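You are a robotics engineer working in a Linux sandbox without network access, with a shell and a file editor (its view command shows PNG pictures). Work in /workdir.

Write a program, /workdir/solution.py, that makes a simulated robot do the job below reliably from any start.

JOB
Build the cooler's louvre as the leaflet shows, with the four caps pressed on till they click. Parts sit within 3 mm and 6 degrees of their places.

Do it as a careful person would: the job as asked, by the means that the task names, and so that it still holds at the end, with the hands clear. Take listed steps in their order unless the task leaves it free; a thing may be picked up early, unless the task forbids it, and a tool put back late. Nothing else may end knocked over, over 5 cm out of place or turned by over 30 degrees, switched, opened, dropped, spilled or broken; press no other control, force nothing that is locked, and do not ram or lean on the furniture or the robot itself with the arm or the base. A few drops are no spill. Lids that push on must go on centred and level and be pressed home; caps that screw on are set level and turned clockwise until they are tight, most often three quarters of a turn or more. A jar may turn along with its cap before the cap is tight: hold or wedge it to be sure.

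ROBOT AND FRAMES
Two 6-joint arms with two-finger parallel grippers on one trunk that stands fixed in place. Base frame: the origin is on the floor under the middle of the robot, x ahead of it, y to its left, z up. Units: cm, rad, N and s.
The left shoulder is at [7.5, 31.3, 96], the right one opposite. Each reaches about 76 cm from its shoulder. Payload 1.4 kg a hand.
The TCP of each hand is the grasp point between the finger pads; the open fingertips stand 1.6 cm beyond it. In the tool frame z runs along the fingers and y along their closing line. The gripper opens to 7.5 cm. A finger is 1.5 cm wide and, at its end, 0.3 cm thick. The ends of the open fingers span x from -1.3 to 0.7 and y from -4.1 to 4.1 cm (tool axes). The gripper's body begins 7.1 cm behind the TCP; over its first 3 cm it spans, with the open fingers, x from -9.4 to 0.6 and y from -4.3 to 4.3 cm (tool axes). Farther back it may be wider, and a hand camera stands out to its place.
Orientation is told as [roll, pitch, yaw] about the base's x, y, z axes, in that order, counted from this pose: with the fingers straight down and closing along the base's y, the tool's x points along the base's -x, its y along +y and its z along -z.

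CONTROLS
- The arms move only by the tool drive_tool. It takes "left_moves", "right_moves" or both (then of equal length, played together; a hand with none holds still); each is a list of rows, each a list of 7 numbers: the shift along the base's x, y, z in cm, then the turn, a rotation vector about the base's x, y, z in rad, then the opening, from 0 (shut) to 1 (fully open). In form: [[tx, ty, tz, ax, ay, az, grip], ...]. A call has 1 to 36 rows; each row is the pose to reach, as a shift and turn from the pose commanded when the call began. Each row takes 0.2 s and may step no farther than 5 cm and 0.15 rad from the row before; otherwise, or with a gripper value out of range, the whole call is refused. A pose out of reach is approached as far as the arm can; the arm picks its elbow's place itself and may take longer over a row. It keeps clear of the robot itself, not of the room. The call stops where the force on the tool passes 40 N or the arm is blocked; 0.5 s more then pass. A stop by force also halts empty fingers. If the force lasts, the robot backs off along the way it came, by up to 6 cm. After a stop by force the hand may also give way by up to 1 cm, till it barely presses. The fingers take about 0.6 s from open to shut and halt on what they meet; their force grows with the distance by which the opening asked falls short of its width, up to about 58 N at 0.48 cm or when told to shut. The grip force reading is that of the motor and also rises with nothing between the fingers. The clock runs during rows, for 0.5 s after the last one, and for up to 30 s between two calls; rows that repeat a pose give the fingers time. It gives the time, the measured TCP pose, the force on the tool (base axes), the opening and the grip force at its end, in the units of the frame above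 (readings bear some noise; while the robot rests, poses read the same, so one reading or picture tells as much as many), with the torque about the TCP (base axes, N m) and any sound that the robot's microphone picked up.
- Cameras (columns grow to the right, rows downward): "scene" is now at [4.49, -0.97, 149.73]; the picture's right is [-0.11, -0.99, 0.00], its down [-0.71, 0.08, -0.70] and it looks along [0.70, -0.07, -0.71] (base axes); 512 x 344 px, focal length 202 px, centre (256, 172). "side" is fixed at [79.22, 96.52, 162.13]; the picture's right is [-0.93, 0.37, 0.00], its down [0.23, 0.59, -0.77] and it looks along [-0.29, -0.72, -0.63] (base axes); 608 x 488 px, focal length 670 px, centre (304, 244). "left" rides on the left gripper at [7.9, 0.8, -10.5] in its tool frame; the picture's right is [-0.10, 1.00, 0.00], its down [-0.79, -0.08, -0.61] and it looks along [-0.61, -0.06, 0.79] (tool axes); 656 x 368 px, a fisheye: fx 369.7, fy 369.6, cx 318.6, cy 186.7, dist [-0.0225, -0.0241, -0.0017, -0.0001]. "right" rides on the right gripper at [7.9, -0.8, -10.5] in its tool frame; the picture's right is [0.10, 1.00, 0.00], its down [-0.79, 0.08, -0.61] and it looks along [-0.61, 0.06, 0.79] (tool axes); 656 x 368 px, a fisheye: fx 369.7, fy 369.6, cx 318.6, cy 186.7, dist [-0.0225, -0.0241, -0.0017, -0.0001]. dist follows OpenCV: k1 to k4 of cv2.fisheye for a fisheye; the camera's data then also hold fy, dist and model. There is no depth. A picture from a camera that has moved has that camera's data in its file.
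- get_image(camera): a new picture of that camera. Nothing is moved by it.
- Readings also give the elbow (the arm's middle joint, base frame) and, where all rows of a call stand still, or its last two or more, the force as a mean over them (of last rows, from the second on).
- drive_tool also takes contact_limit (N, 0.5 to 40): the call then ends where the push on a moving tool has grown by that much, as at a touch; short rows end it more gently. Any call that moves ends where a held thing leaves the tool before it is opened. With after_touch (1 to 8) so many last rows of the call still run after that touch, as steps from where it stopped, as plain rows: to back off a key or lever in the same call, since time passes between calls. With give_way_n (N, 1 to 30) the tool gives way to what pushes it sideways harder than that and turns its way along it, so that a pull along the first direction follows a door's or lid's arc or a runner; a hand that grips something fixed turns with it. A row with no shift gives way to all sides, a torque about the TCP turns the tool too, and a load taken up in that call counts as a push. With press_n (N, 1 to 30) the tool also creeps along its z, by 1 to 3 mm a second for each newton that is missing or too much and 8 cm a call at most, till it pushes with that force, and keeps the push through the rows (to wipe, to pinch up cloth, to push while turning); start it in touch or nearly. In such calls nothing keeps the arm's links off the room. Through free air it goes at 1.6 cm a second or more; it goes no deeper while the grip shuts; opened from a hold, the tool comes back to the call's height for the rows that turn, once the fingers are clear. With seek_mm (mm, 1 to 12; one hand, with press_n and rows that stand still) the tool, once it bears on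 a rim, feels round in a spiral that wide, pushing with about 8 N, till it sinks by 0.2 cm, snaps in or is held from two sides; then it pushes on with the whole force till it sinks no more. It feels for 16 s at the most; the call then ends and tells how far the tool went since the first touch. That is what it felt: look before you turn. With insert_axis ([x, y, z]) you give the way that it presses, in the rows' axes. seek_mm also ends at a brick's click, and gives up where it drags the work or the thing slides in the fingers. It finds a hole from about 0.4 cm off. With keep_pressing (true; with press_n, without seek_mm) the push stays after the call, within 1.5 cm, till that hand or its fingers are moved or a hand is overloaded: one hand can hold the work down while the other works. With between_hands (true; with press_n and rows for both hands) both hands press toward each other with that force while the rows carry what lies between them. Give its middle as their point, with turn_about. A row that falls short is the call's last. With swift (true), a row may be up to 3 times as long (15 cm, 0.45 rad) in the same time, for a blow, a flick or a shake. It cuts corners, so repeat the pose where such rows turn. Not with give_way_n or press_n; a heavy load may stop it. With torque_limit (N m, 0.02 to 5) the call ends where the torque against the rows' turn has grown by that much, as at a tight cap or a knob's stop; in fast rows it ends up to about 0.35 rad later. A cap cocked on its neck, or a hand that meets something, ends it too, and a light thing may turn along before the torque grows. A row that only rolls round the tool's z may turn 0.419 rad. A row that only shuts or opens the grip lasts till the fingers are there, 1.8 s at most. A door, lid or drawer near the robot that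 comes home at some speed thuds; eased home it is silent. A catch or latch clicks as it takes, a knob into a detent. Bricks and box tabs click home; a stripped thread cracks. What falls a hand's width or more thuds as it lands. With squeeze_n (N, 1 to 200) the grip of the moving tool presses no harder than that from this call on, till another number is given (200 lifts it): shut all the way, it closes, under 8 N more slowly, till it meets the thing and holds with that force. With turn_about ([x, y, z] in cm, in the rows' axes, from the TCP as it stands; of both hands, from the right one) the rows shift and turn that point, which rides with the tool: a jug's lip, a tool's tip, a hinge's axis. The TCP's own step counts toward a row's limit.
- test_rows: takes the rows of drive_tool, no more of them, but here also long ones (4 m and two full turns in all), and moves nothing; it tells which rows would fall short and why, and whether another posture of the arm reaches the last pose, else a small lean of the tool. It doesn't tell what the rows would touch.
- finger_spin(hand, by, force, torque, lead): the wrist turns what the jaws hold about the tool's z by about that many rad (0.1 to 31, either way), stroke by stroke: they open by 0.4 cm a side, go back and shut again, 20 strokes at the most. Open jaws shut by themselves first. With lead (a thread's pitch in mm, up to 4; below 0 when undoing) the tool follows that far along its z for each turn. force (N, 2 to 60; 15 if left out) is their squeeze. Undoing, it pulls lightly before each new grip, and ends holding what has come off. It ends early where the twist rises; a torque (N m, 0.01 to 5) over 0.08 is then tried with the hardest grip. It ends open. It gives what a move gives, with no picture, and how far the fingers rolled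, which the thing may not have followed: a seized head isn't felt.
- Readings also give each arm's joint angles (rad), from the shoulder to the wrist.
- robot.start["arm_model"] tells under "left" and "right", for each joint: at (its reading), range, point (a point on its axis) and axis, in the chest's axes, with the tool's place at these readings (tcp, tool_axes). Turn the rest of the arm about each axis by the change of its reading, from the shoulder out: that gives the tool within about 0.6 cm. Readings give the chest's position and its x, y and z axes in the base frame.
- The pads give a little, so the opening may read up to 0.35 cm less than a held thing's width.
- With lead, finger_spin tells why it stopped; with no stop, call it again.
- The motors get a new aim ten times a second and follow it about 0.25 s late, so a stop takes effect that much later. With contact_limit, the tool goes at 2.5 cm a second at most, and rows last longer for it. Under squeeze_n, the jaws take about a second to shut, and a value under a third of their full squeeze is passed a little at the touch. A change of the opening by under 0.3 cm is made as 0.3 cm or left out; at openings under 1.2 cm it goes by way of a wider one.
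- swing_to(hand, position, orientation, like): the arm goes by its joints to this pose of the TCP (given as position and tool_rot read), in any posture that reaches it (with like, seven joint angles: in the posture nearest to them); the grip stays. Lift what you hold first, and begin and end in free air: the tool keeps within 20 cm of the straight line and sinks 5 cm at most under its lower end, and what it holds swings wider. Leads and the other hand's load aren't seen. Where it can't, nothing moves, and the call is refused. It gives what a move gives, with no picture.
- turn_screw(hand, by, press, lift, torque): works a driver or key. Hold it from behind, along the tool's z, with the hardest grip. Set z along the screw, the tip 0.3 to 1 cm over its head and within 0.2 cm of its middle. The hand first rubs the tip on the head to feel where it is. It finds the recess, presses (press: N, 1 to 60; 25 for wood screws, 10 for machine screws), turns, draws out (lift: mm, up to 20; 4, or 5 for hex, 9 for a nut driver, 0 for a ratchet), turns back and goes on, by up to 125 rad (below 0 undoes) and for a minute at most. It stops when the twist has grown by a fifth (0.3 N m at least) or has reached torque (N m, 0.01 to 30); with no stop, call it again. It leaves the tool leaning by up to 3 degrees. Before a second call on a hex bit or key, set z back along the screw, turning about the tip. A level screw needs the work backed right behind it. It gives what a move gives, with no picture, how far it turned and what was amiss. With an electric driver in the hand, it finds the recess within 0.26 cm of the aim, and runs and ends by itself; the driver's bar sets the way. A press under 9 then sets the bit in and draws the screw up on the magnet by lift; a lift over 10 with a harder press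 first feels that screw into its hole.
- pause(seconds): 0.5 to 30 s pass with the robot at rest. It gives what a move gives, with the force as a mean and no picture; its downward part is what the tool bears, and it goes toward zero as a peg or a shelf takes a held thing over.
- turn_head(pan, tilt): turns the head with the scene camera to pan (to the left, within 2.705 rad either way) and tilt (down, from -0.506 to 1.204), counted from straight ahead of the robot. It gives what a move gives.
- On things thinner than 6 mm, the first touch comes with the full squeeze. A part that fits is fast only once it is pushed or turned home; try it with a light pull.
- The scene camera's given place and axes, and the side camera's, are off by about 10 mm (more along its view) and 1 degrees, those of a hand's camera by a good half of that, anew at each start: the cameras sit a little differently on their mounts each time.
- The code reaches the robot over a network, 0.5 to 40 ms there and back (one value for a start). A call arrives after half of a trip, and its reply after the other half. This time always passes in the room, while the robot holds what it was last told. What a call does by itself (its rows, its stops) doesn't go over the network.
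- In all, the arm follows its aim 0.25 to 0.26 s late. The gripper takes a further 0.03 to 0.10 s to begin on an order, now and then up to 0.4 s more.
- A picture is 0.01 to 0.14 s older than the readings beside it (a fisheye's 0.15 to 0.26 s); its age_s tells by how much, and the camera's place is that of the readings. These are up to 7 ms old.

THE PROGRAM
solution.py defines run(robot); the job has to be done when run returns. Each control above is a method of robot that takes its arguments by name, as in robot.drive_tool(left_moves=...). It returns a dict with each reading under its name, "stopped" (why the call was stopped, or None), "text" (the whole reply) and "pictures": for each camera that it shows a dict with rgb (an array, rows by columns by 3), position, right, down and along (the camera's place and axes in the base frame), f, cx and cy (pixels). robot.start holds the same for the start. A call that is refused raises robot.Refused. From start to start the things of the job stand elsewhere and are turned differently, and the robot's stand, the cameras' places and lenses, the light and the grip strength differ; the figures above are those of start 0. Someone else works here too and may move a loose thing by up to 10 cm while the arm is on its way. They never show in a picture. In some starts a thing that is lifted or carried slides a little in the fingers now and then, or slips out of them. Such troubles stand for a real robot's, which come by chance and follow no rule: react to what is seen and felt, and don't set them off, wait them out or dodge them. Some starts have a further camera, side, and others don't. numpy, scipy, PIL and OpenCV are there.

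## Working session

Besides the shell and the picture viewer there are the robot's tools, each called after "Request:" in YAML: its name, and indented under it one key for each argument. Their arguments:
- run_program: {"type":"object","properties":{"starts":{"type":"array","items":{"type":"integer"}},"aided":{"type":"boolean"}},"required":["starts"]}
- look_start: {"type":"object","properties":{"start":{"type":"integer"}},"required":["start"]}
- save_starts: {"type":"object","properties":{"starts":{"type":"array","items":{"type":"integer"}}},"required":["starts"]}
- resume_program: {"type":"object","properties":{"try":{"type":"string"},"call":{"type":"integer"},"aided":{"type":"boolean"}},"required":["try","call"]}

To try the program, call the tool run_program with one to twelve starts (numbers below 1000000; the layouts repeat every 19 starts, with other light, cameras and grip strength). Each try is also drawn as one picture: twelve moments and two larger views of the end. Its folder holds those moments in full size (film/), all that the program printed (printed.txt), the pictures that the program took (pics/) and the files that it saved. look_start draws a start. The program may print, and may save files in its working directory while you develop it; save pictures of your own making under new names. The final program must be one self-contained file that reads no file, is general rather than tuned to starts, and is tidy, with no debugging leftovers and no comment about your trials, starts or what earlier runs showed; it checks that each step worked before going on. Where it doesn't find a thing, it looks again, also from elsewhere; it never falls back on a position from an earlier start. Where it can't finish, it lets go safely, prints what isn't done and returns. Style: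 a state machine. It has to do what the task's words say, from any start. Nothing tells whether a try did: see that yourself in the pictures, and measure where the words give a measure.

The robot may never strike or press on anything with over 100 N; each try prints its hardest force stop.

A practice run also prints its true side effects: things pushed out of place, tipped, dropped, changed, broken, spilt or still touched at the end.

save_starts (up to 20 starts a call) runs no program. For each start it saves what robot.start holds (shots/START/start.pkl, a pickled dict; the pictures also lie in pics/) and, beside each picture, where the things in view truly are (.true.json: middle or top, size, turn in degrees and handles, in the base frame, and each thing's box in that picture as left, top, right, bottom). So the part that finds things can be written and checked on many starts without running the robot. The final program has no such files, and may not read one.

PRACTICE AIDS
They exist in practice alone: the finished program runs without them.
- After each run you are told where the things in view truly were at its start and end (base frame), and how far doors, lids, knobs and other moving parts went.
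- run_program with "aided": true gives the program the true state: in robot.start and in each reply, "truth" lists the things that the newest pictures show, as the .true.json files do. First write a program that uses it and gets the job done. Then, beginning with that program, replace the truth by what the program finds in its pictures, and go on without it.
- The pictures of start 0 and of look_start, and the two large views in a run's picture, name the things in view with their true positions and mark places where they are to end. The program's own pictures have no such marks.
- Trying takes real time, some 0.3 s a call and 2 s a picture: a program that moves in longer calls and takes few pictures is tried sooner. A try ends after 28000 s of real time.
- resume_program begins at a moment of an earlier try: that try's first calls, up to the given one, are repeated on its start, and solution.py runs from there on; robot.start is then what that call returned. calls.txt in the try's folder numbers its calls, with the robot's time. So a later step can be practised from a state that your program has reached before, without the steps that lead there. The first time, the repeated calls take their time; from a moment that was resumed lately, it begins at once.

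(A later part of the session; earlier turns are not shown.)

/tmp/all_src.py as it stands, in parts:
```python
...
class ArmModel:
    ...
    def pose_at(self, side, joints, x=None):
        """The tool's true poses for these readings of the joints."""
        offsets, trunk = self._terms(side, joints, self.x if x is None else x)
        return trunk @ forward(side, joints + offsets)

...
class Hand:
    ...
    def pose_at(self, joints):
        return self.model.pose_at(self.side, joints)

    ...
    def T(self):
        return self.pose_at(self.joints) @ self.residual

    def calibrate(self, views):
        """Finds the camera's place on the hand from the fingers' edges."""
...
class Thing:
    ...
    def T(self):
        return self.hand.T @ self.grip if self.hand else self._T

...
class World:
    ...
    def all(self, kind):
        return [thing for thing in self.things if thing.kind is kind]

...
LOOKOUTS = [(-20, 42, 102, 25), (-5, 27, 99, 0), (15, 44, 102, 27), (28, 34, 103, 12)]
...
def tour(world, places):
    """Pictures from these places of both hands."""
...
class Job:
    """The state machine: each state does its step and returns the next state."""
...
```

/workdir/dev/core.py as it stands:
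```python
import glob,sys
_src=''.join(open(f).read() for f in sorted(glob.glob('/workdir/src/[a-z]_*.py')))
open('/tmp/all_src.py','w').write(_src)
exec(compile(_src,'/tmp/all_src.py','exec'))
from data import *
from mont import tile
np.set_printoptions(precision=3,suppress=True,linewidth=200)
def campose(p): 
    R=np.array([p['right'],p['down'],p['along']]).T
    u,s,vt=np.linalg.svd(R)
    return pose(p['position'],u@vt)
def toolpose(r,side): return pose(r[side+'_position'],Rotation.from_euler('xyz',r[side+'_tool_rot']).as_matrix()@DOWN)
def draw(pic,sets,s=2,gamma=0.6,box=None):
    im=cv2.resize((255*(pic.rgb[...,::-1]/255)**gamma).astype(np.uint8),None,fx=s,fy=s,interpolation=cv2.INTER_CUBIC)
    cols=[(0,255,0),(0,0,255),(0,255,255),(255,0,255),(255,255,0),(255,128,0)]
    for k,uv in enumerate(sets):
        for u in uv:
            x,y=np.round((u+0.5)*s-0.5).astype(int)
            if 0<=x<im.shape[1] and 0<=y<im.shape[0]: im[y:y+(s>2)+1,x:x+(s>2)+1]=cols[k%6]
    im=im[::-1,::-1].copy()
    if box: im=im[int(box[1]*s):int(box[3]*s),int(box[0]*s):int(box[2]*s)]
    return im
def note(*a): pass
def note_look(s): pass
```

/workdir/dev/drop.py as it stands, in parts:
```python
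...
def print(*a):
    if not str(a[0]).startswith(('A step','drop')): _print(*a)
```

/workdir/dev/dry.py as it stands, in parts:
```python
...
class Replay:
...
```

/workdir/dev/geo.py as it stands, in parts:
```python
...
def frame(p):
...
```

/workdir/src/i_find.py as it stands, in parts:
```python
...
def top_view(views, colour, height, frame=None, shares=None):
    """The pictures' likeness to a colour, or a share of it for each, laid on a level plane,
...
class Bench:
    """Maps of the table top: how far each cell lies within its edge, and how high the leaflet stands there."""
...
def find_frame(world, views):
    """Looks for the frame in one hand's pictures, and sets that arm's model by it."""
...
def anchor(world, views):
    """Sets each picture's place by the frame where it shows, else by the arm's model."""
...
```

```bash
cd /workdir && sed -n 1,235p src/i_find.py
```

```text
# ---------------------------------------------------------------- finding things on the table

CELL = 0.4
MAP_X, MAP_Y = np.arange(22, 88, CELL), np.arange(-80, 76, CELL)
FRAME_BLOCK = Shape([box((-13.7, -8.5, 0), (13.7, 8.5, 4.2))], pitch=9)
ROUGH = np.array([0.8, 0.8, 0.25, 0.01, 0.01, 0.04])
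ROLLS = {VANE: (0, 60, -60, 90, -90), STRIP: (0, 90), LINK_BAR: (0, 90, -90)}       # how long things lie after a fall


def top_view(views, colour, height, frame=None, shares=None):
    """The pictures' likeness to a colour, or a share of it for each, laid on a level plane,
    and which cells they show (past the frame, if given)."""
    cells = grid(MAP_X, MAP_Y, [height]).reshape(len(MAP_X), len(MAP_Y), 3)
    total, weight = np.zeros((2,) + cells.shape[:2], np.float32)
    for view in views:
        seen = apply(inv(view.camera), cells)
        pixels = view.picture.project(seen)
        shown = (view.free(pixels) & (seen[..., 2] > 1)) * (30 / np.linalg.norm(seen, axis=-1)) ** 3
        if frame:
            eye, points = (apply(inv(frame.T), p) for p in (view.camera[:3, 3], cells.reshape(-1, 3)))
            shown *= ~FRAME_BLOCK.hides(eye, points, 0.0).reshape(shown.shape)
        total += shown * view.picture.sample(view.picture.likeness(colour) * (shares[view] if shares else 1), pixels)
        weight += shown
    return total / np.maximum(weight, 1e-6), np.float32(weight > 0.03)


def on_map(image, points):
    cells = np.round((points[..., :2] - [MAP_X[0], MAP_Y[0]]) / CELL).astype(int)
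    i, j = np.moveaxis(np.clip(cells, 0, np.array(image.shape) - 1), -1, 0)
    return image[i, j]


def mean_under(image, kernel):
    return cv2.filter2D(image, -1, np.float32(kernel / np.abs(kernel).sum()), borderType=cv2.BORDER_CONSTANT)


def peaks(score, size, step, count, least):
    """The best places and turns by score(u, v), a map for a window whose cells lie at (u, v)."""
    steps, yaws = span(size, CELL), np.arange(0, np.pi, step)
    scores = [score(*(grid(steps, steps) @ turn(EZ * yaw)[:2, :2]).T.reshape(2, len(steps), -1)) for yaw in yaws]
    best, which = np.max(scores, 0), np.argmax(scores, 0)
    tops = np.argwhere((best == ndimage.maximum_filter(best, 7)) & (best > least))
    return [(np.array([MAP_X[i], MAP_Y[j]]), yaws[which[i, j]]) for i, j in tops[np.argsort(-best[tuple(tops.T)])[:count]]]


def patches(views, colour, height, half, count, wall=99.0, rim=(1.0, 2.4), step=3 * DEG, within=1):
    """The likeliest places and turns of a rectangle (half sizes) that stands out from a rim around it."""
    likeness, shown = top_view(views, colour, height)

    def score(u, v):
        out = np.maximum(np.abs(u) - half[0], np.abs(v) - half[1])
        apart = np.maximum(out, -out - wall)
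        inner, outer = (mean_under(likeness * shown, mask) * (1 + slack) / (mean_under(shown, mask) + slack)
                        for mask, slack in ((1.0 * (apart <= 0), 0.5), (1.0 * (apart > rim[0]) * (apart < rim[1]), 0.05)))
        return (inner - outer) * within

    return peaks(score, np.hypot(*half) + rim[1], step, count, 0.15)


class Bench:
    """Maps of the table top: how far each cell lies within its edge, and how high the leaflet stands there."""

    def __init__(self, world, views):
        def largest(mask):
            labels = ndimage.label(mask)[0]
            return labels == np.argmax(np.bincount(labels.ravel(), minlength=2)[1:]) + 1

        def rounded(mask, operation, size):
            disc = cv2.getStructuringElement(cv2.MORPH_ELLIPSE, (int(size / CELL) | 1,) * 2)
            return cv2.morphologyEx(np.uint8(mask), operation, disc) > 0

        self.away = world.frame.T[:3, 1] * np.sign(world.frame.T[0, 1])
        wood = np.prod(top_view(views, "wood", world.table), 0)
        white = np.prod(top_view(views, "white", world.table, world.frame), 0)
        cells = grid(MAP_X, MAP_Y, [world.table]).reshape(len(MAP_X), len(MAP_Y), 3)
        along, across, _ = np.moveaxis(apply(inv(world.frame.T), cells), -1, 0)
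        behind = (across * np.sign(world.frame.T[0, 1]) > 10) & (np.abs(along) < 45)
        card = largest(rounded(rounded(white > 0.5, cv2.MORPH_CLOSE, 3) & behind, cv2.MORPH_OPEN, 5))
        card = rounded(card, cv2.MORPH_CLOSE, 15)
        self.leaflet = (ndimage.distance_transform_edt(~card) - ndimage.distance_transform_edt(card)) * CELL
        jig = (np.abs(along) < 16) & (np.abs(across - 2 * np.sign(world.frame.T[0, 1])) < 13)
        top = rounded(rounded(wood > 0.4, cv2.MORPH_OPEN, 1.5) | jig | card, cv2.MORPH_CLOSE, 7)
        self.inside = ndimage.distance_transform_edt(largest(ndimage.binary_fill_holes(top))) * CELL

    def off_leaflet(self, points, table):
        """About the distance of points from the leaflet, which leans away from its foot."""
        return on_map(self.leaflet, points - 0.3 * (points[..., 2:] - table) * self.away)


def best_views(world, views, kind, T, count):
    """The views that show most of a thing there, and largest."""
    def worth(view):
        seen = apply(inv(view.camera) @ T, kind.skin)
        free = view.free(view.picture.project(seen)) & (seen[:, 2] > 1)
        for thing in world.things:
            if thing.kind.shape and thing.kind is not kind and free.any():
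                free[free] = ~Sight(view.picture, thing.kind.shape, inv(view.camera) @ thing.T).hides(seen[free])
        return free.mean() ** 2 / np.linalg.norm(seen.mean(0))

    worths = np.array([worth(view) for view in views])
    return [views[n] for n in np.argsort(-worths)[:count] if worths[n] > 0.3 * worths.max()]


def match(view, kind, members, guess, sigma, tries):
    """Fits a rigid group of things of one kind to a picture; gives the fit and the group's pose."""
    hidden = view.gripper()

    def scene(x):
        T = inv(view.camera) @ guess @ nudge(x)
        return [Sight(view.picture, kind.shape, T @ member) for member in members] + hidden

    fit = Fit(scene, 2 * sigma, home_in(scene, np.zeros(6), sigma, tries), reaches=(8, 6, 5, 4, 3, 2, 2, 1.5))
    return fit, guess @ nudge(fit.x)


def find_frame(world, views):
    """Looks for the frame in one hand's pictures, and sets that arm's model by it."""
    height = world.table if world.frame else TABLE_GUESS
    sigma = np.array([1.2, 1.2, 1.0, 0.04, 0.04, 0.04])
    for place, yaw in patches(views, "grey", height + 2.5, (13.4, 8.6), 6, wall=2.6, rim=(1.2, 3.0)):
        guess = level([*place, height + BOARD], yaw)
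        for view in best_views(world, views, FRAME, guess, 2):
            fit, T = match(view, FRAME, [np.eye(4)], guess, sigma, 20000)
            if fit.count[0] < 300 or fit.quality < 0.58:
                continue
            if world.frame is None:
                world.frame = Thing(FRAME, level(T[:3, 3], wrap(yaw_of(T) + np.pi / 2, np.pi) - np.pi / 2))
                world.things.append(world.frame)
            if T[:3, 0] @ world.frame.T[:3, 0] < 0:
                T = T @ HALF_TURN
            view.hand.model.learn(view.hand.side, view.joints, world.frame.T @ inv(T) @ view.tool, np.zeros((6, 6)))
            return True
    return False


def anchor(world, views):
    """Sets each picture's place by the frame where it shows, else by the arm's model."""
    for view in views:
        view.tool = view.hand.pose_at(view.joints)
        seen = Observation(world, [view], {})
        seen.adopt()
        view.tool = seen.tool(view)


def find_stand(world, views, slots, old=None):
    """The pose of the stand, near the old one if given, by the vanes at those places along it; None if it is not seen."""
    members = [pose(x * EX) for x in slots]
    middle, half = np.mean(slots), np.ptp(slots) / 2 + 1.4
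    white = np.prod(top_view(views, "cream", world.table + 3.2), 0)
    cells, heading = grid(MAP_X, MAP_Y, [world.table]), yaw_of(old.T) if old else 0.0
    within = (world.bench.leaflet.ravel() > 3) & (FRAME.distance(apply(inv(world.frame.T), cells)) > 3)
    if old:
        within &= np.linalg.norm(cells - apply(old.T, middle * EX), axis=1) < 13

    def stripes(u, v):
        window = (np.abs(u) < half) * (np.abs(v) < 6.6)
        waves = (mean_under(white, window * f(2 * np.pi * u / 2.8)) for f in (np.cos, np.sin))
        return np.hypot(*waves) * within.reshape(white.shape)

    def fitted(view, guess, scale):
        fit, T = match(view, VANE, members, guess, scale * np.array([1.0, 0.8, 0.25, 0.01, 0.01, 0.05]), int(3000 * scale))
        return fit.match.sum() / len(slots) * (fit.count.sum() > 80 * len(slots)), T

    best, found = 0.55, None
    for place, yaw in peaks(stripes, np.hypot(half, 6.6), 3 * DEG, 5, 0.02):
        guess = world.resting(VANE, place, heading + wrap(yaw - heading, np.pi)) @ pose(-middle * EX)
        for view in best_views(world, views, STAND, guess, 2):
            quality, T = fitted(view, guess, 1.0)
            while quality > 0.35:
                beside = max((fitted(view, T @ pose(s * 2.8 * EX), 0.15) for s in SIDES), key=lambda pair: pair[0])
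                if beside[0] <= quality:
                    break
                quality, T = beside
            note("  stand", T[:2, 3], quality)  #D
            if quality > best:
                best, found = quality + 0.05, world.resting(STAND, T[:3, 3], yaw_of(T))
    return found


def guesses(world, views, kind):
    """Poses at which a missing thing of a kind may lie."""
    within = (world.bench.inside > 0.8) & (world.bench.leaflet > -0.5)
    if kind is VANE:
        racks = [stand.T @ pose(VANE.foot * EZ) for stand in world.all(STAND)] + [world.frame.T @ pose(HANG * EZ)]
        return [rack @ pose(x * EX) for rack in racks for x in SLOTS]
    if kind is CAP:
        places = [p for view in views for p in patches([view], "black", world.table + 0.8, (0.7, 0.7), 12, step=4, within=within)]
    else:
        places = patches(views, kind.colour, world.table + kind.foot + 1.0, (kind.hull[-1, 0], 0.9), 6, within=within)
    return [world.resting(kind, place, yaw) for place, yaw in places]


def strays(world, views, kind):
    """Cells of the room over the table, and how much of a kind's colour shows in each: near where such a thing
    was lost, in no broad sheet, and most where no known thing accounts for it."""
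    shares = {view: (1 + view.beside([Sight(view.picture, kind.shape, inv(view.camera) @ t.T) for t in world.all(kind)], 0.3))
              * (1 - view.picture.likeness("grey")) / 2 for view in views}
    heights = world.table + np.arange(-0.2, 8.5, CELL)
    cells = grid(MAP_X, MAP_Y, heights)
    layers = [np.prod(top_view(views, kind.colour, height, shares=shares), 0) for height in heights]
    values = np.stack([ndimage.white_tophat(layer, int(6 / CELL)) for layer in layers], -1).ravel()
    values *= cdist(cells[:, :2], [thing.T[:2, 3] for thing in world.lost if thing.kind is kind]).min(1) < 14 + kind.hull.max()
    values *= (cells[:, 2] > world.table) * (on_map(world.bench.inside, cells) > 1)
    values *= world.bench.off_leaflet(cells, world.table) > 1.5
    for thing in world.things:
        values[values > 0.1] *= thing.kind.distance(apply(inv(thing.T), cells[values > 0.1])) > 0
    return cells, values


def fallen_guesses(world, views, kind):
    """Poses of a thing that may lie anyhow: chance ones, bettered step by step till they lie in its colour."""
    cells, values = strays(world, views, kind)
    volume = values.reshape(len(MAP_X), len(MAP_Y), -1)
    lying = pose(rot=turn(np.cross(kind.axis, EX) * np.pi / 2)) @ pose(-kind.shape.core.mean(0))
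    random, found = np.random.default_rng(0), []

    def placed(x):
        return poses(x[:, :3], about(2, x[:, 3]) @ about(1, x[:, 4]) @ about(0, roll * DEG)) @ lying

    def score(x):
        places = (apply(placed(x), kind.shape.core) - cells[0]) / CELL
        return ndimage.map_coordinates(volume, places.T, order=1).mean(0) - 0.1 * np.abs(x[:, 4])

    for roll in ROLLS[kind] * bool((values > 0.25).any()):
        x = np.c_[random.choice(cells[values > 0.25], 20000), random.uniform(1, 1 + np.pi, 20000), np.zeros(20000)]
        scores = score(x)
        for scale in np.geomspace(1, 0.1, 60):
            trial = x + scale * np.array([1, 1, 1, 0.15, 0.15]) * random.standard_normal(x.shape)
            x, scores = np.where((score(trial) > scores)[:, None], trial, x), np.maximum(score(trial), scores)
            best = np.argsort(-scores)[:max(len(x) * 4 // 5, 500)]
            x, scores = x[best], scores[best]
        firsts = ~np.tril(cdist(x[:, :2], x[:, :2]) < 3, -1).any(1) & (scores > 0.15)
        note("  fallen", kind.name, roll, x[firsts][:3], scores[firsts][:3])  #D
        found += list(placed(x[firsts][:3]))
    return found
```

```bash
cd /workdir && python3 -c "
from PIL import Image
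import numpy as np
ims=[]
for n in ('000_left','002_left','005_left','007_left','010_left','000_right','014_right','016_right','019_right','021_right'):
    im=Image.open(f'runs/056_start1027/pics/{n}.png').convert('RGB').rotate(180).resize((492,276))
    ims.append(np.array(im))
ims+=[ims[0]*0]*2
Image.fromarray(np.vstack([np.hstack(ims[k:k+3]) for k in (0,3,6,9)])).save('/tmp/m.png')
"; sed -n 1,83p src/g_hand.py; sed -n 114,274p src/g_hand.py
```

```text
# ---------------------------------------------------------------- an arm with its gripper and camera

RUN_UP = np.array([0.022, 0.03, 0.024, -0.034, -0.034, 0.026])       # more than friction and backlash take up
# A way's last rows: the share of the run-up still to go, and the share of the descent made.
ENDING = np.array([[1, 1, 0.65, 0.35, 0.15, 0.04, 0, 0, 0, 0, 0, 0], [0, 0, 0, 0, 0.1, 0.25, 0.45, 0.65, 0.8, 0.92, 1, 1]])
STIFFNESS = np.array([80.0, 80.0, 80.0, 15.0, 15.0, 15.0])           # N m per radian


class Trouble(Exception):
    """A step did not work."""


class Lost(Trouble):
    """A thing is not where it was thought to be."""

    def __init__(self, thing, what):
        super().__init__(f"the {thing.kind.name} {what}")
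        self.thing = thing


def off_trunk(T):
    """The room between the hand's camera and the robot's trunk, for poses of the tool as they are read."""
    return TRUNK.distance(apply(T, CAMERA[None]).reshape(-1, 3)).reshape(T.shape[:-2]) - 2.3


class ArmModel:
    """How the true arms depart from their readings, learnt from sightings of the frame.

    For each arm: six joint offsets, two sags and a shift; for both: the trunk's shift and turn."""

    MEAN = [0, 0.003, -0.015, 0.02, 0, 0, 0.008, 0.003, 0, 0, 0]
    SIGMA = [0.015, 0.012, 0.02, 0.03, 0.03, 0.06, 0.008, 0.01, 0.25, 0.25, 0.25]
    PLAY = np.array([0.15, 0.15, 0.15, 0.008, 0.008, 0.008])         # what the model leaves over

    def __init__(self):
        self.x = np.r_[self.MEAN, self.MEAN, np.zeros(4)]
        self.doubt = np.diag(np.r_[self.SIGMA, self.SIGMA, 4, 4, 2, 0.06] ** 2)

    @staticmethod
    def _terms(side, joints, x):
        own = x[:11] if side == "left" else x[11:22]
        lean = np.sin(np.cumsum(joints[..., 1:4], -1))
        offsets = own[:6] + 0 * joints
        offsets[..., 1] += own[6] * (lean @ [1.0, 0.7, 0.2] - 1.2)
        offsets[..., 3] += own[7] * lean[..., 2]
        return offsets, level(x[22:25] + own[8:], x[25])

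    def pose_at(self, side, joints, x=None):
        """The tool's true poses for these readings of the joints."""
        offsets, trunk = self._terms(side, joints, self.x if x is None else x)
        return trunk @ forward(side, joints + offsets)

    def bones(self, side, joints):
        offsets, trunk = self._terms(side, joints, self.x)
        return apply(trunk, skeleton(side, joints + offsets))

    def joints_for(self, side, T):
        """The joints' readings for true poses, and the room to spare in cm (negative out of reach)."""
        joints, spare = inverse(side, inv(self._terms(side, np.zeros(6), self.x)[1]) @ T)
        joints = joints - self._terms(side, joints, self.x)[0]
        room = np.minimum(joints - LOWEST, HIGHEST - joints)[..., [0, 1, 3, 4, 5]].min(-1)
        room = np.minimum(room, CAMERA_SWING + joints[..., 4] * np.sin(joints[..., 5]))
        return joints, np.min([spare, 25 * (room - 0.04), off_trunk(forward(side, joints)) - 0.8], axis=0)

    def learn(self, side, joints, T, covariance):
        """Takes in that the tool truly stood at T at these readings."""
        x = self.x
        for _ in range(2):
            back = inv(self.pose_at(side, joints, x))
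            rates = np.array([step_of(back @ self.pose_at(side, joints, x + 1e-5 * e)) for e in np.eye(len(x))]).T / 1e-5
            spread = rates @ self.doubt @ rates.T + covariance + np.diag(self.PLAY ** 2)
            gain = self.doubt @ rates.T @ np.linalg.inv(spread)
            x = self.x + gain @ (step_of(back @ T) + rates @ (x - self.x))
        self.x = x
        self.doubt += np.diag((0.02 * np.r_[self.SIGMA, self.SIGMA, np.zeros(4)]) ** 2) - gain @ rates @ self.doubt


def gripper_sights(picture, T, width):
    """A gripper as things that hide, with T the tool's pose in the camera's axes."""
    fingers = [Sight(picture, shape, T @ pose(EY * s * width / 2), False, 0.1) for s, shape in zip(SIDES, FINGER_SHAPES)]
    return fingers + [Sight(picture, CARRIAGE_SHAPE, T, False, 0.1)]


class Hand:
    """T is the tool's true pose as best known; aim is the pose that the robot was last told;
    clicked: whether the last catch that was heard took, rather than let go."""

    def __init__(self, robot, side, model):
        self.robot, self.side, self.model = robot, side, model
        self.residual, self.lag = np.eye(4), np.zeros(6)
        self.opening, self.load, self.parked, self.clicked = FULL, None, False, False
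        self.take(robot.start)
        self.aim = self.read
        data = robot.start["pictures"][side]
        axes = Rotation.from_matrix(np.transpose([data["right"], data["down"], data["along"]])).as_matrix()
        self.mount = inv(self.read) @ pose(data["position"], axes)
        self.first_view = View(self, data)

    def take(self, reply):
        def reading(name):
            return np.array(reply[f"{self.side}_{name}"])

        self.reply = reply
        self.read = pose(reading("position"), Rotation.from_euler("xyz", reading("tool_rot")).as_matrix() @ DOWN)
        self.joints = inverse(self.side, self.read)[0]
        self.width = float(reading("width"))
        self.force = reading("mean force" if f"{self.side}_mean force" in reply else "wrist_force")  #D
        for sound in re.findall("snap|click|pop", str(reply.get("heard"))):
            self.clicked = sound != "pop"

    # ------------------------------------------------------------ readings against truth

    def pose_at(self, joints):
        return self.model.pose_at(self.side, joints)

    def joints_for(self, T):
        return self.model.joints_for(self.side, T)

    @property
    def T(self):
        return self.pose_at(self.joints) @ self.residual

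    def calibrate(self, views):
        """Finds the camera's place on the hand from the fingers' edges."""
        wires = [finger_edges(view.width) for view in views]

        def scene(x):
            return [Sight(view.picture, wire, inv(self.mount @ nudge(x))) for view, wire in zip(views, wires)]

        x = np.zeros(6)
        for steps, blur in ((((1.6, 0.16), (1.2, 0.12), (2.4, 0.4)), 3.0), (((0.3, 0.05), (0.2, 0.04), (0.6, 0.15)), 0.8)):
            offsets = grid(*(span(*s) for s in steps), [0], [0], [0])
            x = x + offsets[np.argmax(search(scene, x, offsets, blur))]
        fit = Fit(scene, [0.6, 0.6, 1.0, 0.008, 0.008, 0.008], x, reaches=(6, 5, 4, 3, 2, 2))
        if fit.quality > 0.35:
            self.mount = self.mount @ nudge(fit.x)
        return fit.quality

    # ------------------------------------------------------------ pictures

    def view(self):
        return View(self, self.robot.get_image(camera=self.side)["pictures"][self.side])

    # ------------------------------------------------------------ moving

    def play(self, rows, openings=None, **options):
        """Sends poses as rows; False if the robot stopped short."""
        openings = np.broadcast_to(self.opening if openings is None else openings, len(rows))
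        for first in range(0, len(rows), 36):
            part = slice(first, first + 36)
            moves = [[*change(self.aim, T).tolist(), float(w / FULL)] for T, w in zip(rows[part], openings[part])]
            self.take(self.robot.drive_tool(**{f"{self.side}_moves": moves}, **options))
            self.aim, self.opening = rows[part][-1], float(openings[part][-1])
            short = re.search(r"row (\d+): .*short by ([\d.]+) cm and ([\d.]+) rad", self.reply["text"])
            if short or self.reply["stopped"]: note("STOP", self.side, self.reply["stopped"], short and short[0])  #D
            if self.reply["stopped"]:
                self.aim = self.read
                if self.load and "left the tool" in self.reply["stopped"]:
                    raise Lost(self.load, "slipped out of the fingers")
                return False
            if short:
                row = rows[part][int(short[1]) - 1]
                toward = unit(change(row, self.read).reshape(2, 3))
                self.aim = changed(row, np.r_[toward[0] * float(short[2]), toward[1] * float(short[3])])
                return False
        return True

    def _aim_for(self, T):
        """The joints to ask for, so that the tool truly comes to rest at T."""
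        read = forward(self.side, self.joints_for(T @ inv(self.residual))[0])
        return np.clip(inverse(self.side, changed(read, self.lag), 0.13)[0], LOWEST + 0.01, HIGHEST - 0.01)

    def _rows(self, stations, pace):
        """Rows from the present aim through joint stations, easing in and out, pace cm a row at most."""
        stations = np.vstack([inverse(self.side, self.aim)[0], stations])
        dense = np.vstack([np.linspace(a, b, 12, endpoint=False) for a, b in zip(stations, stations[1:])] + [stations[-1]])
        T = forward(self.side, dense)
        steps = np.maximum(np.linalg.norm(np.diff(T[:, :3, 3], axis=0), axis=1),
                           25 * np.linalg.norm(np.diff(T[:, :3, :3], axis=0), axis=(1, 2))) + 1e-6
        way = np.r_[0, np.cumsum(steps)]
        count = int(way[-1] / pace) + 1
        speed = np.minimum(1, (np.minimum(np.arange(count + 2), np.arange(count + 2)[::-1]) + 1) / 2.5)
        marks = np.cumsum(speed) / speed.sum() * way[-1]
        return np.array([np.interp(marks, way, column) for column in dense.T]).T

    def settle(self, T, via=(), opening=None, drop=0.0):
        """Goes to T by way of joint stations, the last `drop` cm straight down. Every joint ends its way in
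        the same sense each time, so that friction and backlash leave the same lag, which is allowed for.
        An arm that is blocked goes back the way it came; the result is then False."""
        top, goal = self._aim_for(shifted(T, drop * EZ)), self._aim_for(T)
        if drop and self.T[2, 3] < T[2, 3] + drop - 0.3:
            via = [top]
        behind, down = ENDING[:, :None if drop else 7]
        ending = np.clip(top - np.outer(behind, RUN_UP) + np.outer(down, goal - top), LOWEST + 0.005, HIGHEST - 0.005)
        way = np.vstack([self.joints, self._rows([*via, ending[0]], 4.0), ending[1:]])
        done = self.play(forward(self.side, way[1:]), opening)
        if not done and (self.reply["stopped"] or "would meet" in self.reply["text"]):
            reached = np.argmin(np.linalg.norm(way - self.joints, axis=1))
            self.play(forward(self.side, self._rows(way[max(reached - 1, 0)::-1], 3.0)))
            return False
        lag = change(self.read, self.aim)
        if done and np.linalg.norm(lag[:3]) < 1.6:
            news = lag - self.lag
            self.lag = self.lag + news * (1.0 if np.linalg.norm(news[:3]) > 0.45 else 0.45)
        return True

    def home(self, T, points, tolerance, drop):
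        """Settles at T again and again, till the readings put the points (tool axes) close enough."""
        for attempt in range(8):
            if not (self.settle(T, drop=drop) or self.settle(T, drop=drop)):
                raise Trouble(f"the {self.side} hand is blocked")
            miss = np.abs(apply(self.T, points) - apply(T, points)).max(0)
            if miss[:2].max() < tolerance * (1 + attempt / 8) and miss[2] < 0.18:
                break
        note("home", attempt + 1, miss)  #D

    def press(self, force):
        """Asks each joint for as much more as it gives under that downward force (N)."""
        joints = inverse(self.side, self.aim)[0]
        more = jacobian(self.side, self.joints)[:, 2] * -force / 100 / STIFFNESS
        count = int(abs(force) / 2.5) + 1
        return self.play(forward(self.side, joints + np.outer(np.minimum(np.arange(1, count + 3) / count, 1), more)))

    def slide(self, T, pace=0.5, opening=None):
        """Goes to T in a straight line."""
        start = self.aim
        step = change(start, forward(self.side, self._aim_for(T)))
        count = int(max(np.linalg.norm(step[:3]), 30 * np.linalg.norm(step[3:])) / pace) + 1
        return self.play([changed(start, step * min(1, k / count)) for k in range(1, count + 2)], opening)

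    def follow(self, T):
        """Goes straight to T in short steps, each allowing for the lag that the last one left; False if it is held up."""
        start, step = self.T, change(self.T, T)
        count = int(np.linalg.norm(step[:3]) / 0.7) + 1
        for k in range(1, count + 1):
            if not self.slide(changed(start, step * k / count), 0.3) or gap(self.read, self.aim) > 2.5:
                return False
            self.lag = change(self.read, self.aim)
        return True

    def grip(self, opening, **options):
        return self.play([self.aim] * 2, opening, **options)
```

View /tmp/m.png

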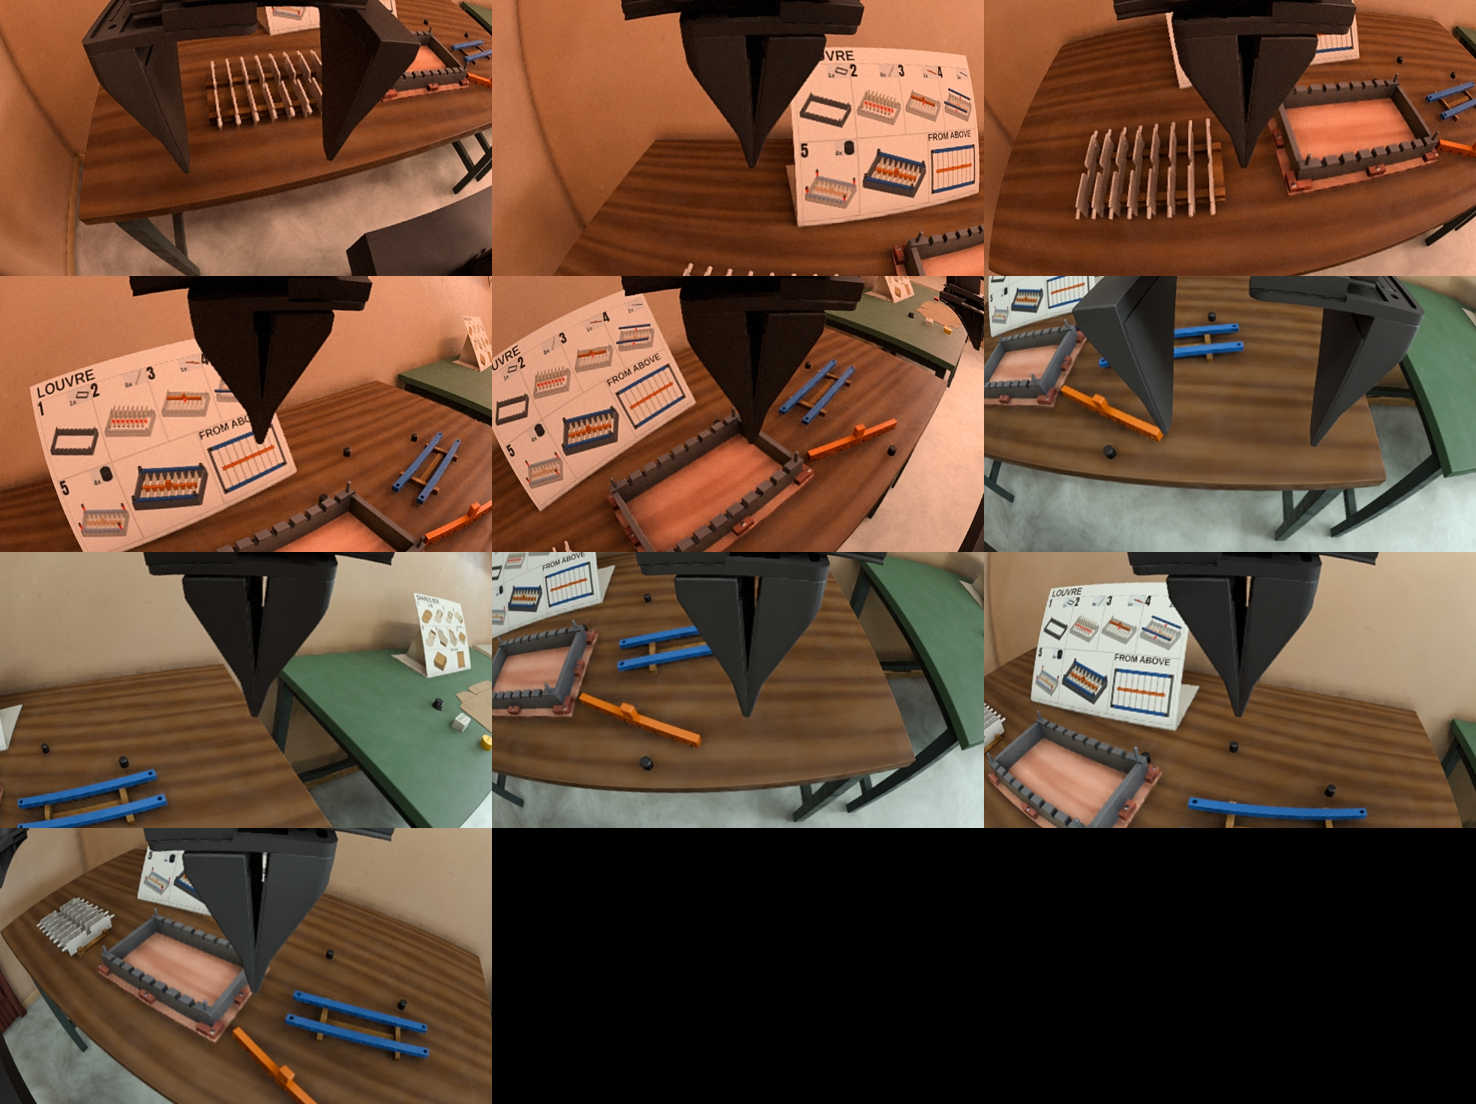

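```bash
cd /workdir && cat src/c_view.py; sed -n 236,310p src/i_find.py; cd dev; cat > t94.py <<'E'
from dry import *
import core
core.note=lambda *a:None
def first_round(run):
    J=Job(Replay(run)); W=J.world; more=tour(W,LOOKOUTS)
    for hand in W.hands:
        own=[v for v in more if v.hand is hand]; q=hand.calibrate([hand.first_view]+own[:2])
        for v in own: v.tool=hand.pose_at(v.joints)
        print(hand.side,'calib',round(q,2),'frame',find_frame(W,own),W.frame and W.frame.T[:3,3])
    anchor(W,more+more); W.bench=Bench(W,more)
    return W,more
if __name__=='__main__':
    W,V=first_round(sys.argv[1])
    ims=[np.prod(top_view(V,c,W.table),0) for c in ('wood','white','cream','grey','black')]+[W.bench.inside>0.8,W.bench.leaflet<0]
    cv2.imwrite('/tmp/m.png',np.vstack([np.hstack([np.uint8(255*np.clip(i,0,1))[::-1,::-1] for i in (ims+[ims[0]*0]*2)[k:k+3]]) for k in (0,3,6)]))
E
python3 t94.py 056_start1027
```

```text
# ---------------------------------------------------------------- pictures

GAMMA = 1.6                             # a blurred edge is steepest at its true place in brightness to this power


def ramp(value, zero, one):
    return np.clip((value - zero) / (one - zero), 0, 1)


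class Picture:
    """One fisheye picture of a hand camera; points are in the camera's axes."""

    def __init__(self, data):
        self.rgb = np.asarray(data["rgb"])
        self.focal = np.float32([data["f"], data["fy"]])
        self.centre = np.float32([data["cx"], data["cy"]])
        self.dist = [float(k) for k in data["dist"]]
        self.size = np.array(self.rgb.shape[1::-1])
        self.tone = np.log(cv2.GaussianBlur(np.float32(self.rgb), (0, 0), 0.7) + 25)
        self.light = cv2.GaussianBlur(np.float32(self.rgb) ** GAMMA, (0, 0), 0.7)
        self._responses, self._likeness = {}, {}

    def _bend(self, angle):
        k, t = self.dist, angle * angle
        return 1 + t * (k[0] + t * (k[1] + t * (k[2] + t * k[3])))

    def project(self, points):
        radius = np.sqrt(points[..., 0] ** 2 + points[..., 1] ** 2 + 1e-12)
        angle = np.arctan2(radius, points[..., 2])
        scale = angle * self._bend(np.minimum(angle, 1.3)) / radius
        return points[..., :2] * scale[..., None] * self.focal + self.centre

    def rays(self, pixels):
        flat = (np.asarray(pixels, float) - self.centre) / self.focal
        bent = np.maximum(np.linalg.norm(flat, axis=-1), 1e-9)
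        angle = bent
        for _ in range(6):
            angle = bent / self._bend(angle)
        return np.concatenate([flat * (np.sin(angle) / bent)[..., None], np.cos(angle)[..., None]], -1)

    def inside(self, pixels, border=3):
        within = (pixels > border) & (pixels < np.float32(self.size - 1 - border))
        return within[..., 0] & within[..., 1]

    @staticmethod
    def sample(image, pixels):
        shape = pixels.shape[:-1]
        flat = pixels.reshape(len(pixels), -1, 2).astype(np.float32)
        values = cv2.remap(image, flat[..., 0], flat[..., 1], cv2.INTER_LINEAR, borderMode=cv2.BORDER_REPLICATE)
        return values.reshape(shape + image.shape[2:])

    def response(self, blur=0):
        """For eight directions, how much each pixel looks like an edge across that direction."""
        if blur not in self._responses:
            if blur:
                layers = [cv2.GaussianBlur(cv2.dilate(np.float32(m), np.ones((3, 3))), (0, 0), blur) for m in self.response()]
            else:
                gx, gy = (cv2.Sobel(self.tone, cv2.CV_32F, *order, scale=0.125) for order in ((1, 0), (0, 1)))
                xx, xy, yy = ((a * b).mean(2) for a, b in ((gx, gx), (gx, gy), (gy, gy)))
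                floor = 0.012 ** 2 + 3 * np.median(xx + yy)
                across = (np.cos(a) ** 2 * xx + np.sin(2 * a) * xy + np.sin(a) ** 2 * yy
                          for a in np.arange(8) * np.pi / 8)
                layers = [np.maximum(3 * part - 2 * (xx + yy), 0) / (xx + yy + floor) for part in across]
            self._responses[blur] = np.array(layers, np.float16)
        return self._responses[blur]

    def likeness(self, colour):
        """From 0 to 1, how well each pixel has that colour, judged against the table's wood."""
        if not self._likeness:
            red, green, blue = np.moveaxis(self.tone, -1, 0)
            warm = red - blue
            near = np.s_[:self.size[1] * 2 // 3]
            wood = warm[near] > min(0.25, np.percentile(warm[near], 70))
            wood_warm, wood_red, wood_green = (np.median(m[near][wood]) for m in (warm, red, green))
            plain = ramp(warm, 0.7 * wood_warm, 0.35 * wood_warm) * ramp(warm, -0.45, -0.3)
            blueness, redder = ramp(warm, -0.2, -0.45), red - green - (wood_red - wood_green)
            self._likeness = {
                "blue": blueness,
                "orange": ramp(warm - wood_warm + 2 * redder, 0.25, 0.6) * ramp(red - wood_red, -0.5, -0.2),
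                "white": plain * ramp(green - wood_green, 0.0, 0.35),
                "cream": ramp(warm, 1.1 * wood_warm, 0.6 * wood_warm) * ramp(green - wood_green, 0.0, 0.3),
                "grey": plain * ramp(green - wood_green, 0.65, 0.4),
                "black": plain * ramp(red - wood_red, -0.25, -0.55) * (1 - cv2.dilate(blueness, np.ones((5, 5)))),
                "wood": ramp(warm, 0.4 * wood_warm, 0.7 * wood_warm)}
        return self._likeness[colour].astype(np.float32)

    def find_edges(self, pixels, normals, reach):
        """Along each normal, the offset in pixels of the likeliest edge, and a weight from 0 to 1."""
        steps = span(reach + 1.0, 0.5)
        lines = pixels[:, None] + steps[:, None] * normals[:, None]
        along = (normals[:, ::-1] * [1, -1])[:, None]
        profile = sum(self.sample(self.light, lines + k * along) for k in (-1.2, 0, 1.2)) / 3
        mean = profile.mean(1, keepdims=True) + 1
        profile = profile / (GAMMA * mean * (1 + 25 / mean ** (1 / GAMMA)))
        slope = np.sqrt(((profile[:, 2:] - profile[:, :-2]) ** 2).mean(2))
        before, middle, after = slope[:, :-2], slope[:, 1:-1], slope[:, 2:]
        steps = steps[2:-2]
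        strength = middle ** 2 / (middle ** 2 + 0.025 ** 2) * ((middle >= before) & (middle >= after))
        best = np.argmax(strength * np.sqrt(middle) * np.exp(-1.5 * (steps / reach) ** 2), 1)
        pick = np.arange(len(best)), best
        curve = np.minimum(before[pick] - 2 * middle[pick] + after[pick], -1e-9)
        fine = np.clip(0.25 * (before[pick] - after[pick]) / curve, -0.25, 0.25)
        return steps[best] + fine, strength[pick]




def fit_fallen(world, views, kind, guess):
    """How plainly the pictures show a thing that lies about as guessed, and that thing."""
    thing = Thing(kind, guess)
    seen = Observation(world, views, {thing: TUMBLED + np.r_[0.3 * kind.axis, 0.1 * kind.axis]}, anchored=False, wide=0.4)
    T = seen.pose(thing)
    height = apply(T, kind.shape.corners)[:, 2].min() - world.table
    thing.T, thing.fallen = shifted(T, max(-height, 0) * EZ), abs(T[2, 2]) < 0.997 or height > kind.foot + 0.4
    note("  fit", kind.name, T[:3, 3], T[2, :3], seen.seen(thing), seen.colour(thing))  #D
    canted = 0 if kind is VANE else np.abs(T[2, 1:3]).min()
    return (seen.seen(thing)[0] - 0.8 * canted ** 2) * (seen.shows(thing) and plausible(world, thing, room=0.1)), thing


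def find_loose(world, views, kind, count):
    """Up to count things of a kind that are not yet known, the plainest first."""
    found, tried = {}, []
    for guess in guesses(world, views, kind):
        thing = Thing(kind, guess)
        if any(np.linalg.norm(guess - T) < 0.8 for T in tried) or not plausible(world, thing):
            continue
        tried.append(guess)
        chosen = best_views(world, views, kind, guess, 3 if kind is CAP else 2)
        if len(chosen) < (2 if kind is CAP else 1):
            continue
        seen = Observation(world, chosen, {thing: ASKEW if kind is VANE else ROUGH}, anchored=False, wide=0.4)
        thing.T = slid(guess, seen.pose(thing))
        quality, points = seen.seen(thing)
        thing.misses = sum(t.kind is kind and gap(t.T, thing.T) < 1.5 for t in world.lost)
        thing.fallen = kind is CAP and any(t.kind is CAP for t in world.lost)
        plainness = quality + 0.3 * seen.colour(thing) - 0.15 * thing.misses
        note("  try", kind.name, guess[:3, 3], guess[2, 2], seen.pose(thing)[:3, 3], quality, points, plainness) if world.lost else 0  #D
        astray = kind is VANE and abs((inv(guess) @ thing.T)[0, 3]) > 0.8
        if seen.shows(thing) and points > 80 and plainness > 0.6 and not astray:
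            found[thing] = plainness
            tried.append(thing.T)
            thing.note = f"q{quality:.2f}/{points} c{seen.colour(thing):.2f}"  #D
    kept = []
    for thing in sorted(found, key=found.get, reverse=True):
        kept += [thing] * plausible(world, thing, kept)
    return kept[:count]


def rings(sizes, count):
    """Points on circles round the z axis, each given by its height and radius."""
    return np.vstack([Shape.circle(z * EZ, EZ, radius, np.arange(count) * 2 * np.pi / count)[0] for z, radius in sizes])


CAP_RIMS = rings([(0, 0.8), (1.43, 0.8), (1.6, 0.63)], 36)
CAP_ENDS = {s: rings(grid([0.8 + s * 0.8], [0.15, 0.3, 0.4]), 16) for s in SIDES}
# How a cap may lie in the place of an upright one: upright, on its head, or on its side.
CAP_STANCES = [pose(0.8 * EZ, about(2, yaw * DEG) @ about(1, tilt * DEG)) @ pose(-0.8 * EZ)
               for yaw, tilt in [(0, 0), (0, 180), *grid(range(0, 360, 6), [90])]]


def cap_likeness(view, T):
    """How well a close picture shows a cap near that pose: by its outline, which is bevelled at the top,
    and by its ends, of which the top is plain and the foot has a bore."""
    picture, T = view.picture, inv(view.camera) @ T
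    corners = picture.project(apply(T, CAP_RIMS))
    corners = corners[ConvexHull(corners).vertices]
    way = np.cumsum(np.linalg.norm(corners - np.roll(corners, 1, 0), axis=1))
    line = np.array([np.interp(np.arange(80) / 80, way / way[-1], column, period=1) for column in corners.T]).T
    outward, shift = unit((np.roll(line, -1, 0) - np.roll(line, 1, 0))[:, ::-1] * [1, -1]), np.zeros(2)
    for steps in (span(9, 1.0), span(1, 0.25)):
        shifts = shift + grid(steps, steps)
        light = np.array([picture.sample(picture.light, line + shifts[:, None] + k * outward).mean(-1) for k in (-1, 1, 3)])
        contrast = ((light[1] - light[0]) / (light.max(0) + 50)).mean(1)
        shift = shifts[np.argmax(contrast)]
    facing = -T[:3, 2] @ unit(T[:3, 3])
    end = picture.sample(picture.tone, picture.project(apply(T, CAP_ENDS[1 if facing > 0 else -1])) + shift)
    return contrast.max() + 0.08 * facing * (abs(facing) > 0.45) * (0.5 - ramp(end.mean(-1).std(), 0.04, 0.09))


def plausible(world, thing, others=(), room=0.45):
left calib 0.93 frame True [ 53.904 -72.636  73.642]
right calib 0.95 frame True [ 53.904 -72.636  73.642]
```

View /tmp/m.png

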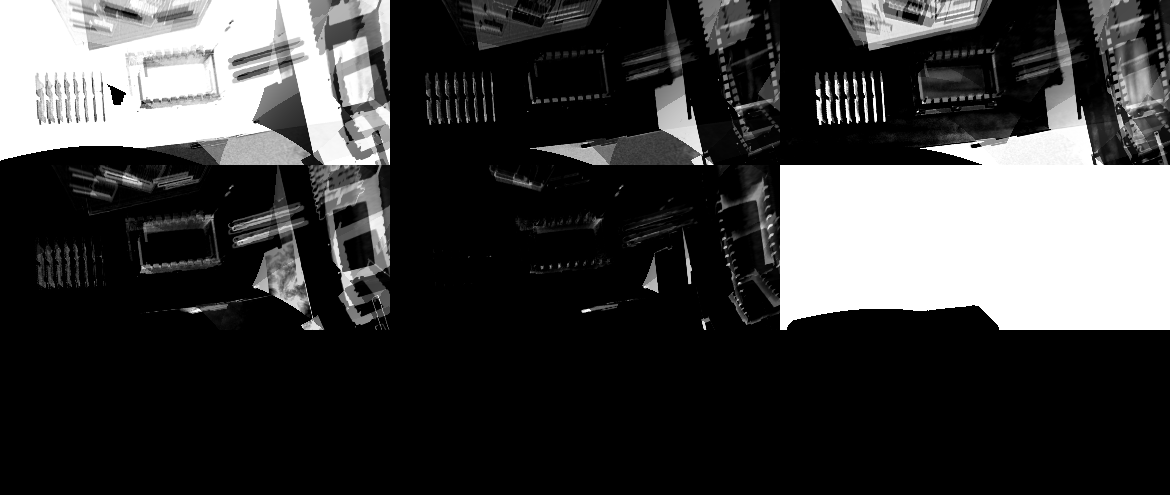

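```bash
cd /workdir/dev && cat > t95.py <<'E'
import glob,os,numpy as np,cv2,pickle
from PIL import Image
runs={}
for r in sorted(glob.glob('/workdir/runs/0*_start*')):
    if all(os.path.exists(f'{r}/pics/{n}.png') for n in ('002_left','005_left','007_left','010_left','014_right','016_right','019_right','021_right')): runs[int(r.split('start')[1])]=r
print(len(runs), sum(os.path.exists(r+'/log.pkl') for r in runs.values()))
rows=[]
for s,r in runs.items():
    for side,names,leaf in (('left',('002','005','007','010'),'007'),('right',('014','016','019','021'),'019')):
        ims={n:np.array(Image.open(f'{r}/pics/{n}_{side}.png').convert('RGB').rotate(180)).astype(float) for n in names}
        f=np.mean([np.median(np.vstack([im[50:130,295:320].reshape(-1,3),im[50:130,365:395].reshape(-1,3)]),0) for im in ims.values()],0)
        im=cv2.GaussianBlur(ims[leaf],(0,0),1.5)[80:300,30:280].reshape(-1,3); w=np.median(im[im[:,2]>=np.percentile(im[:,2],85)],0)
        t=np.median(ims[names[1]][240:330,150:500].reshape(-1,3),0)
        rows.append((s,side=='left',*f,*w,*t))
R=np.array(rows); np.save('/tmp/cast.npy',R)
fw=np.log(R[:,2]/R[:,4]); ww=np.log(R[:,5]/R[:,7]); fg=np.log(R[:,2]/R[:,3]); wg=np.log(R[:,5]/R[:,6])
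np.set_printoptions(precision=2,suppress=True,linewidth=200)
print('white warm pct',np.percentile(ww,[0,1,5,25,50,75,95,99,100])); print('finger',np.percentile(fw,[0,1,5,25,50,75,95,99,100]))
for a,b in ((fw,ww),(fg,wg)):
    p=np.polyfit(a,b,1); print(p,np.std(b),np.std(b-np.polyval(p,a)))
for i in list(np.argsort(-ww)[:10])+list(np.argsort(ww)[:5]): print(R[i].round(),round(ww[i],2),round(fw[i],2))
E
python3 t95.py; df -h /workdir | tail -1
```

```text
149 131
white warm pct [-0.23 -0.12 -0.06  0.01  0.07  0.15  0.53  0.62  0.75]
finger [-0.29 -0.14 -0.05  0.1   0.19  0.3   0.48  0.71  1.  ]
[0.35 0.05] 0.17274232928912153 0.1620447669067378
[0.4  0.02] 0.10135533151928441 0.09397148446800596
[ 79.   1.  21.  16.  15. 148.  96.  70.  88.  58.  30.] 0.75 0.37
[ 61.   1.  32.  26.  25. 127.  96.  67. 107.  64.  57.] 0.64 0.25
[ 50.   1.  21.  15.  12. 138. 105.  73.  88.  47.  37.] 0.64 0.54
[ 88.   1.  21.  19.  16. 121. 100.  65. 104.  82.  45.] 0.62 0.24
[ 60.   1.  19.  16.  12. 143. 116.  78.  74.  56.  26.] 0.61 0.44
[117.   0.  38.  33.  27. 164. 119.  89. 128.  65.  44.] 0.61 0.35
[ 10.   1.  22.  18.  13. 171. 128.  93.  91.  68.  34.] 0.61 0.53
[ 99.   1.  34.  30.  26. 149. 124.  81.  97.  72.  28.] 0.6 0.27
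[105.   1.  26.  21.  20. 158. 115.  88.  92.  61.  41.] 0.59 0.24
[ 60.   0.  25.  24.  20. 119. 102.  67.  85.  65.  30.] 0.58 0.25
[ 58.   1.  22.  23.  25. 188. 207. 236. 113.  83.  78.] -0.23 -0.14
[153.   1.  18.  17.  16. 165. 187. 190.  81.  66.  30.] -0.14 0.09
[153.   0.  26.  27.  29. 182. 195. 209. 103.  80.  40.] -0.14 -0.12
[  8.   0.  21.  21.  23. 155. 160. 175.  72.  64.  40.] -0.12 -0.09
[1050.    1.   10.    8.    8.  162.  173.  179.   45.   37.   23.] -0.1 0.2
/dev/vda        252G   18G   64G  22% /
```

```bash
cd /workdir/dev && sed -i "s/im=cv2.GaussianBlur(ims\[leaf\],(0,0),1.5)\[80:300,30:280\].reshape(-1,3); w=np.median(im\[im\[:,2\]>=np.percentile(im\[:,2\],85)\],0)/im=np.vstack([cv2.GaussianBlur(ims[n],(0,0),1.5)[:260].reshape(-1,3) for n in names[2:]]); w=np.median(im[im[:,2]>=np.percentile(im[:,2],96)],0)/" t95.py && cat >> t95.py <<'E'
print()
for i in list(np.argsort(-fw)[:12]): print(R[i].round(),round(ww[i],2),round(fw[i],2))
E
python3 t95.py
```

```text
149 131
white warm pct [-0.23 -0.14 -0.07 -0.01  0.05  0.09  0.15  0.2   0.49]
finger [-0.29 -0.14 -0.05  0.1   0.19  0.3   0.48  0.71  1.  ]
[ 0.29 -0.02] 0.07736360026459246 0.05885996147375514
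[ 0.37 -0.02] 0.05308630495029894 0.03964287226455696
[1027.    1.   36.   20.   13.  250.  186.  153.  108.   54.   26.] 0.49 1.0
[1079.    1.   31.   23.   18.  234.  199.  170.  125.   76.   32.] 0.32 0.53
[ 82.   0.  24.  19.  16. 186. 166. 148.  83.  51.  35.] 0.23 0.39
[ 50.   1.  21.  15.  12. 184. 165. 151.  88.  47.  37.] 0.2 0.54
[100.   0.  18.  15.  12. 187. 172. 153. 108.  81.  62.] 0.2 0.45
[  2.   1.  23.  20.  16. 172. 160. 142.  89.  67.  41.] 0.19 0.36
[216.   1.  22.  19.  14. 193. 183. 160.  87.  68.  36.] 0.18 0.42
[176.   0.  20.  15.  11. 193. 176. 161.  95.  58.  38.] 0.18 0.59
[ 57.   1.  21.  17.  13. 172. 166. 144.  92.  58.  44.] 0.18 0.45
[204.   0.  31.  27.  22. 200. 183. 169. 111.  63.  40.] 0.17 0.33
[ 58.   1.  22.  23.  25. 197. 217. 247. 113.  83.  78.] -0.23 -0.14
[107.   1.  18.  21.  24. 165. 187. 203.  87.  75.  57.] -0.21 -0.29
[153.   1.  18.  17.  16. 177. 209. 214.  81.  66.  30.] -0.19 0.09
[153.   0.  26.  27.  29. 181. 193. 207. 103.  80.  40.] -0.14 -0.12
[  8.   0.  21.  21.  23. 157. 162. 177.  72.  64.  40.] -0.12 -0.09

[1027.    1.   36.   20.   13.  250.  186.  153.  108.   54.   26.] 0.49 1.0
[ 62.   1.  15.  10.   7. 176. 164. 153.  63.  39.  25.] 0.14 0.78
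[138.   1.  13.   8.   6. 180. 182. 178.  45.  29.  15.] 0.01 0.75
[ 65.   1.  15.  12.   8. 202. 217. 191.  96.  60.  27.] 0.06 0.71
[176.   1.  13.  10.   7. 172. 167. 166.  59.  33.  16.] 0.04 0.64
[ 81.   1.  15.  10.   8. 198. 184. 189.  70.  39.  24.] 0.05 0.61
[176.   0.  20.  15.  11. 193. 176. 161.  95.  58.  38.] 0.18 0.59
[119.   1.  17.  12.  10. 186. 179. 180.  83.  51.  27.] 0.03 0.57
[ 50.   1.  21.  15.  12. 184. 165. 151.  88.  47.  37.] 0.2 0.54
[214.   1.  22.  18.  13. 229. 234. 223.  84.  57.  45.] 0.03 0.53
[1079.    1.   31.   23.   18.  234.  199.  170.  125.   76.   32.] 0.32 0.53
[ 10.   1.  22.  18.  13. 207. 193. 179.  91.  68.  34.] 0.14 0.53
```

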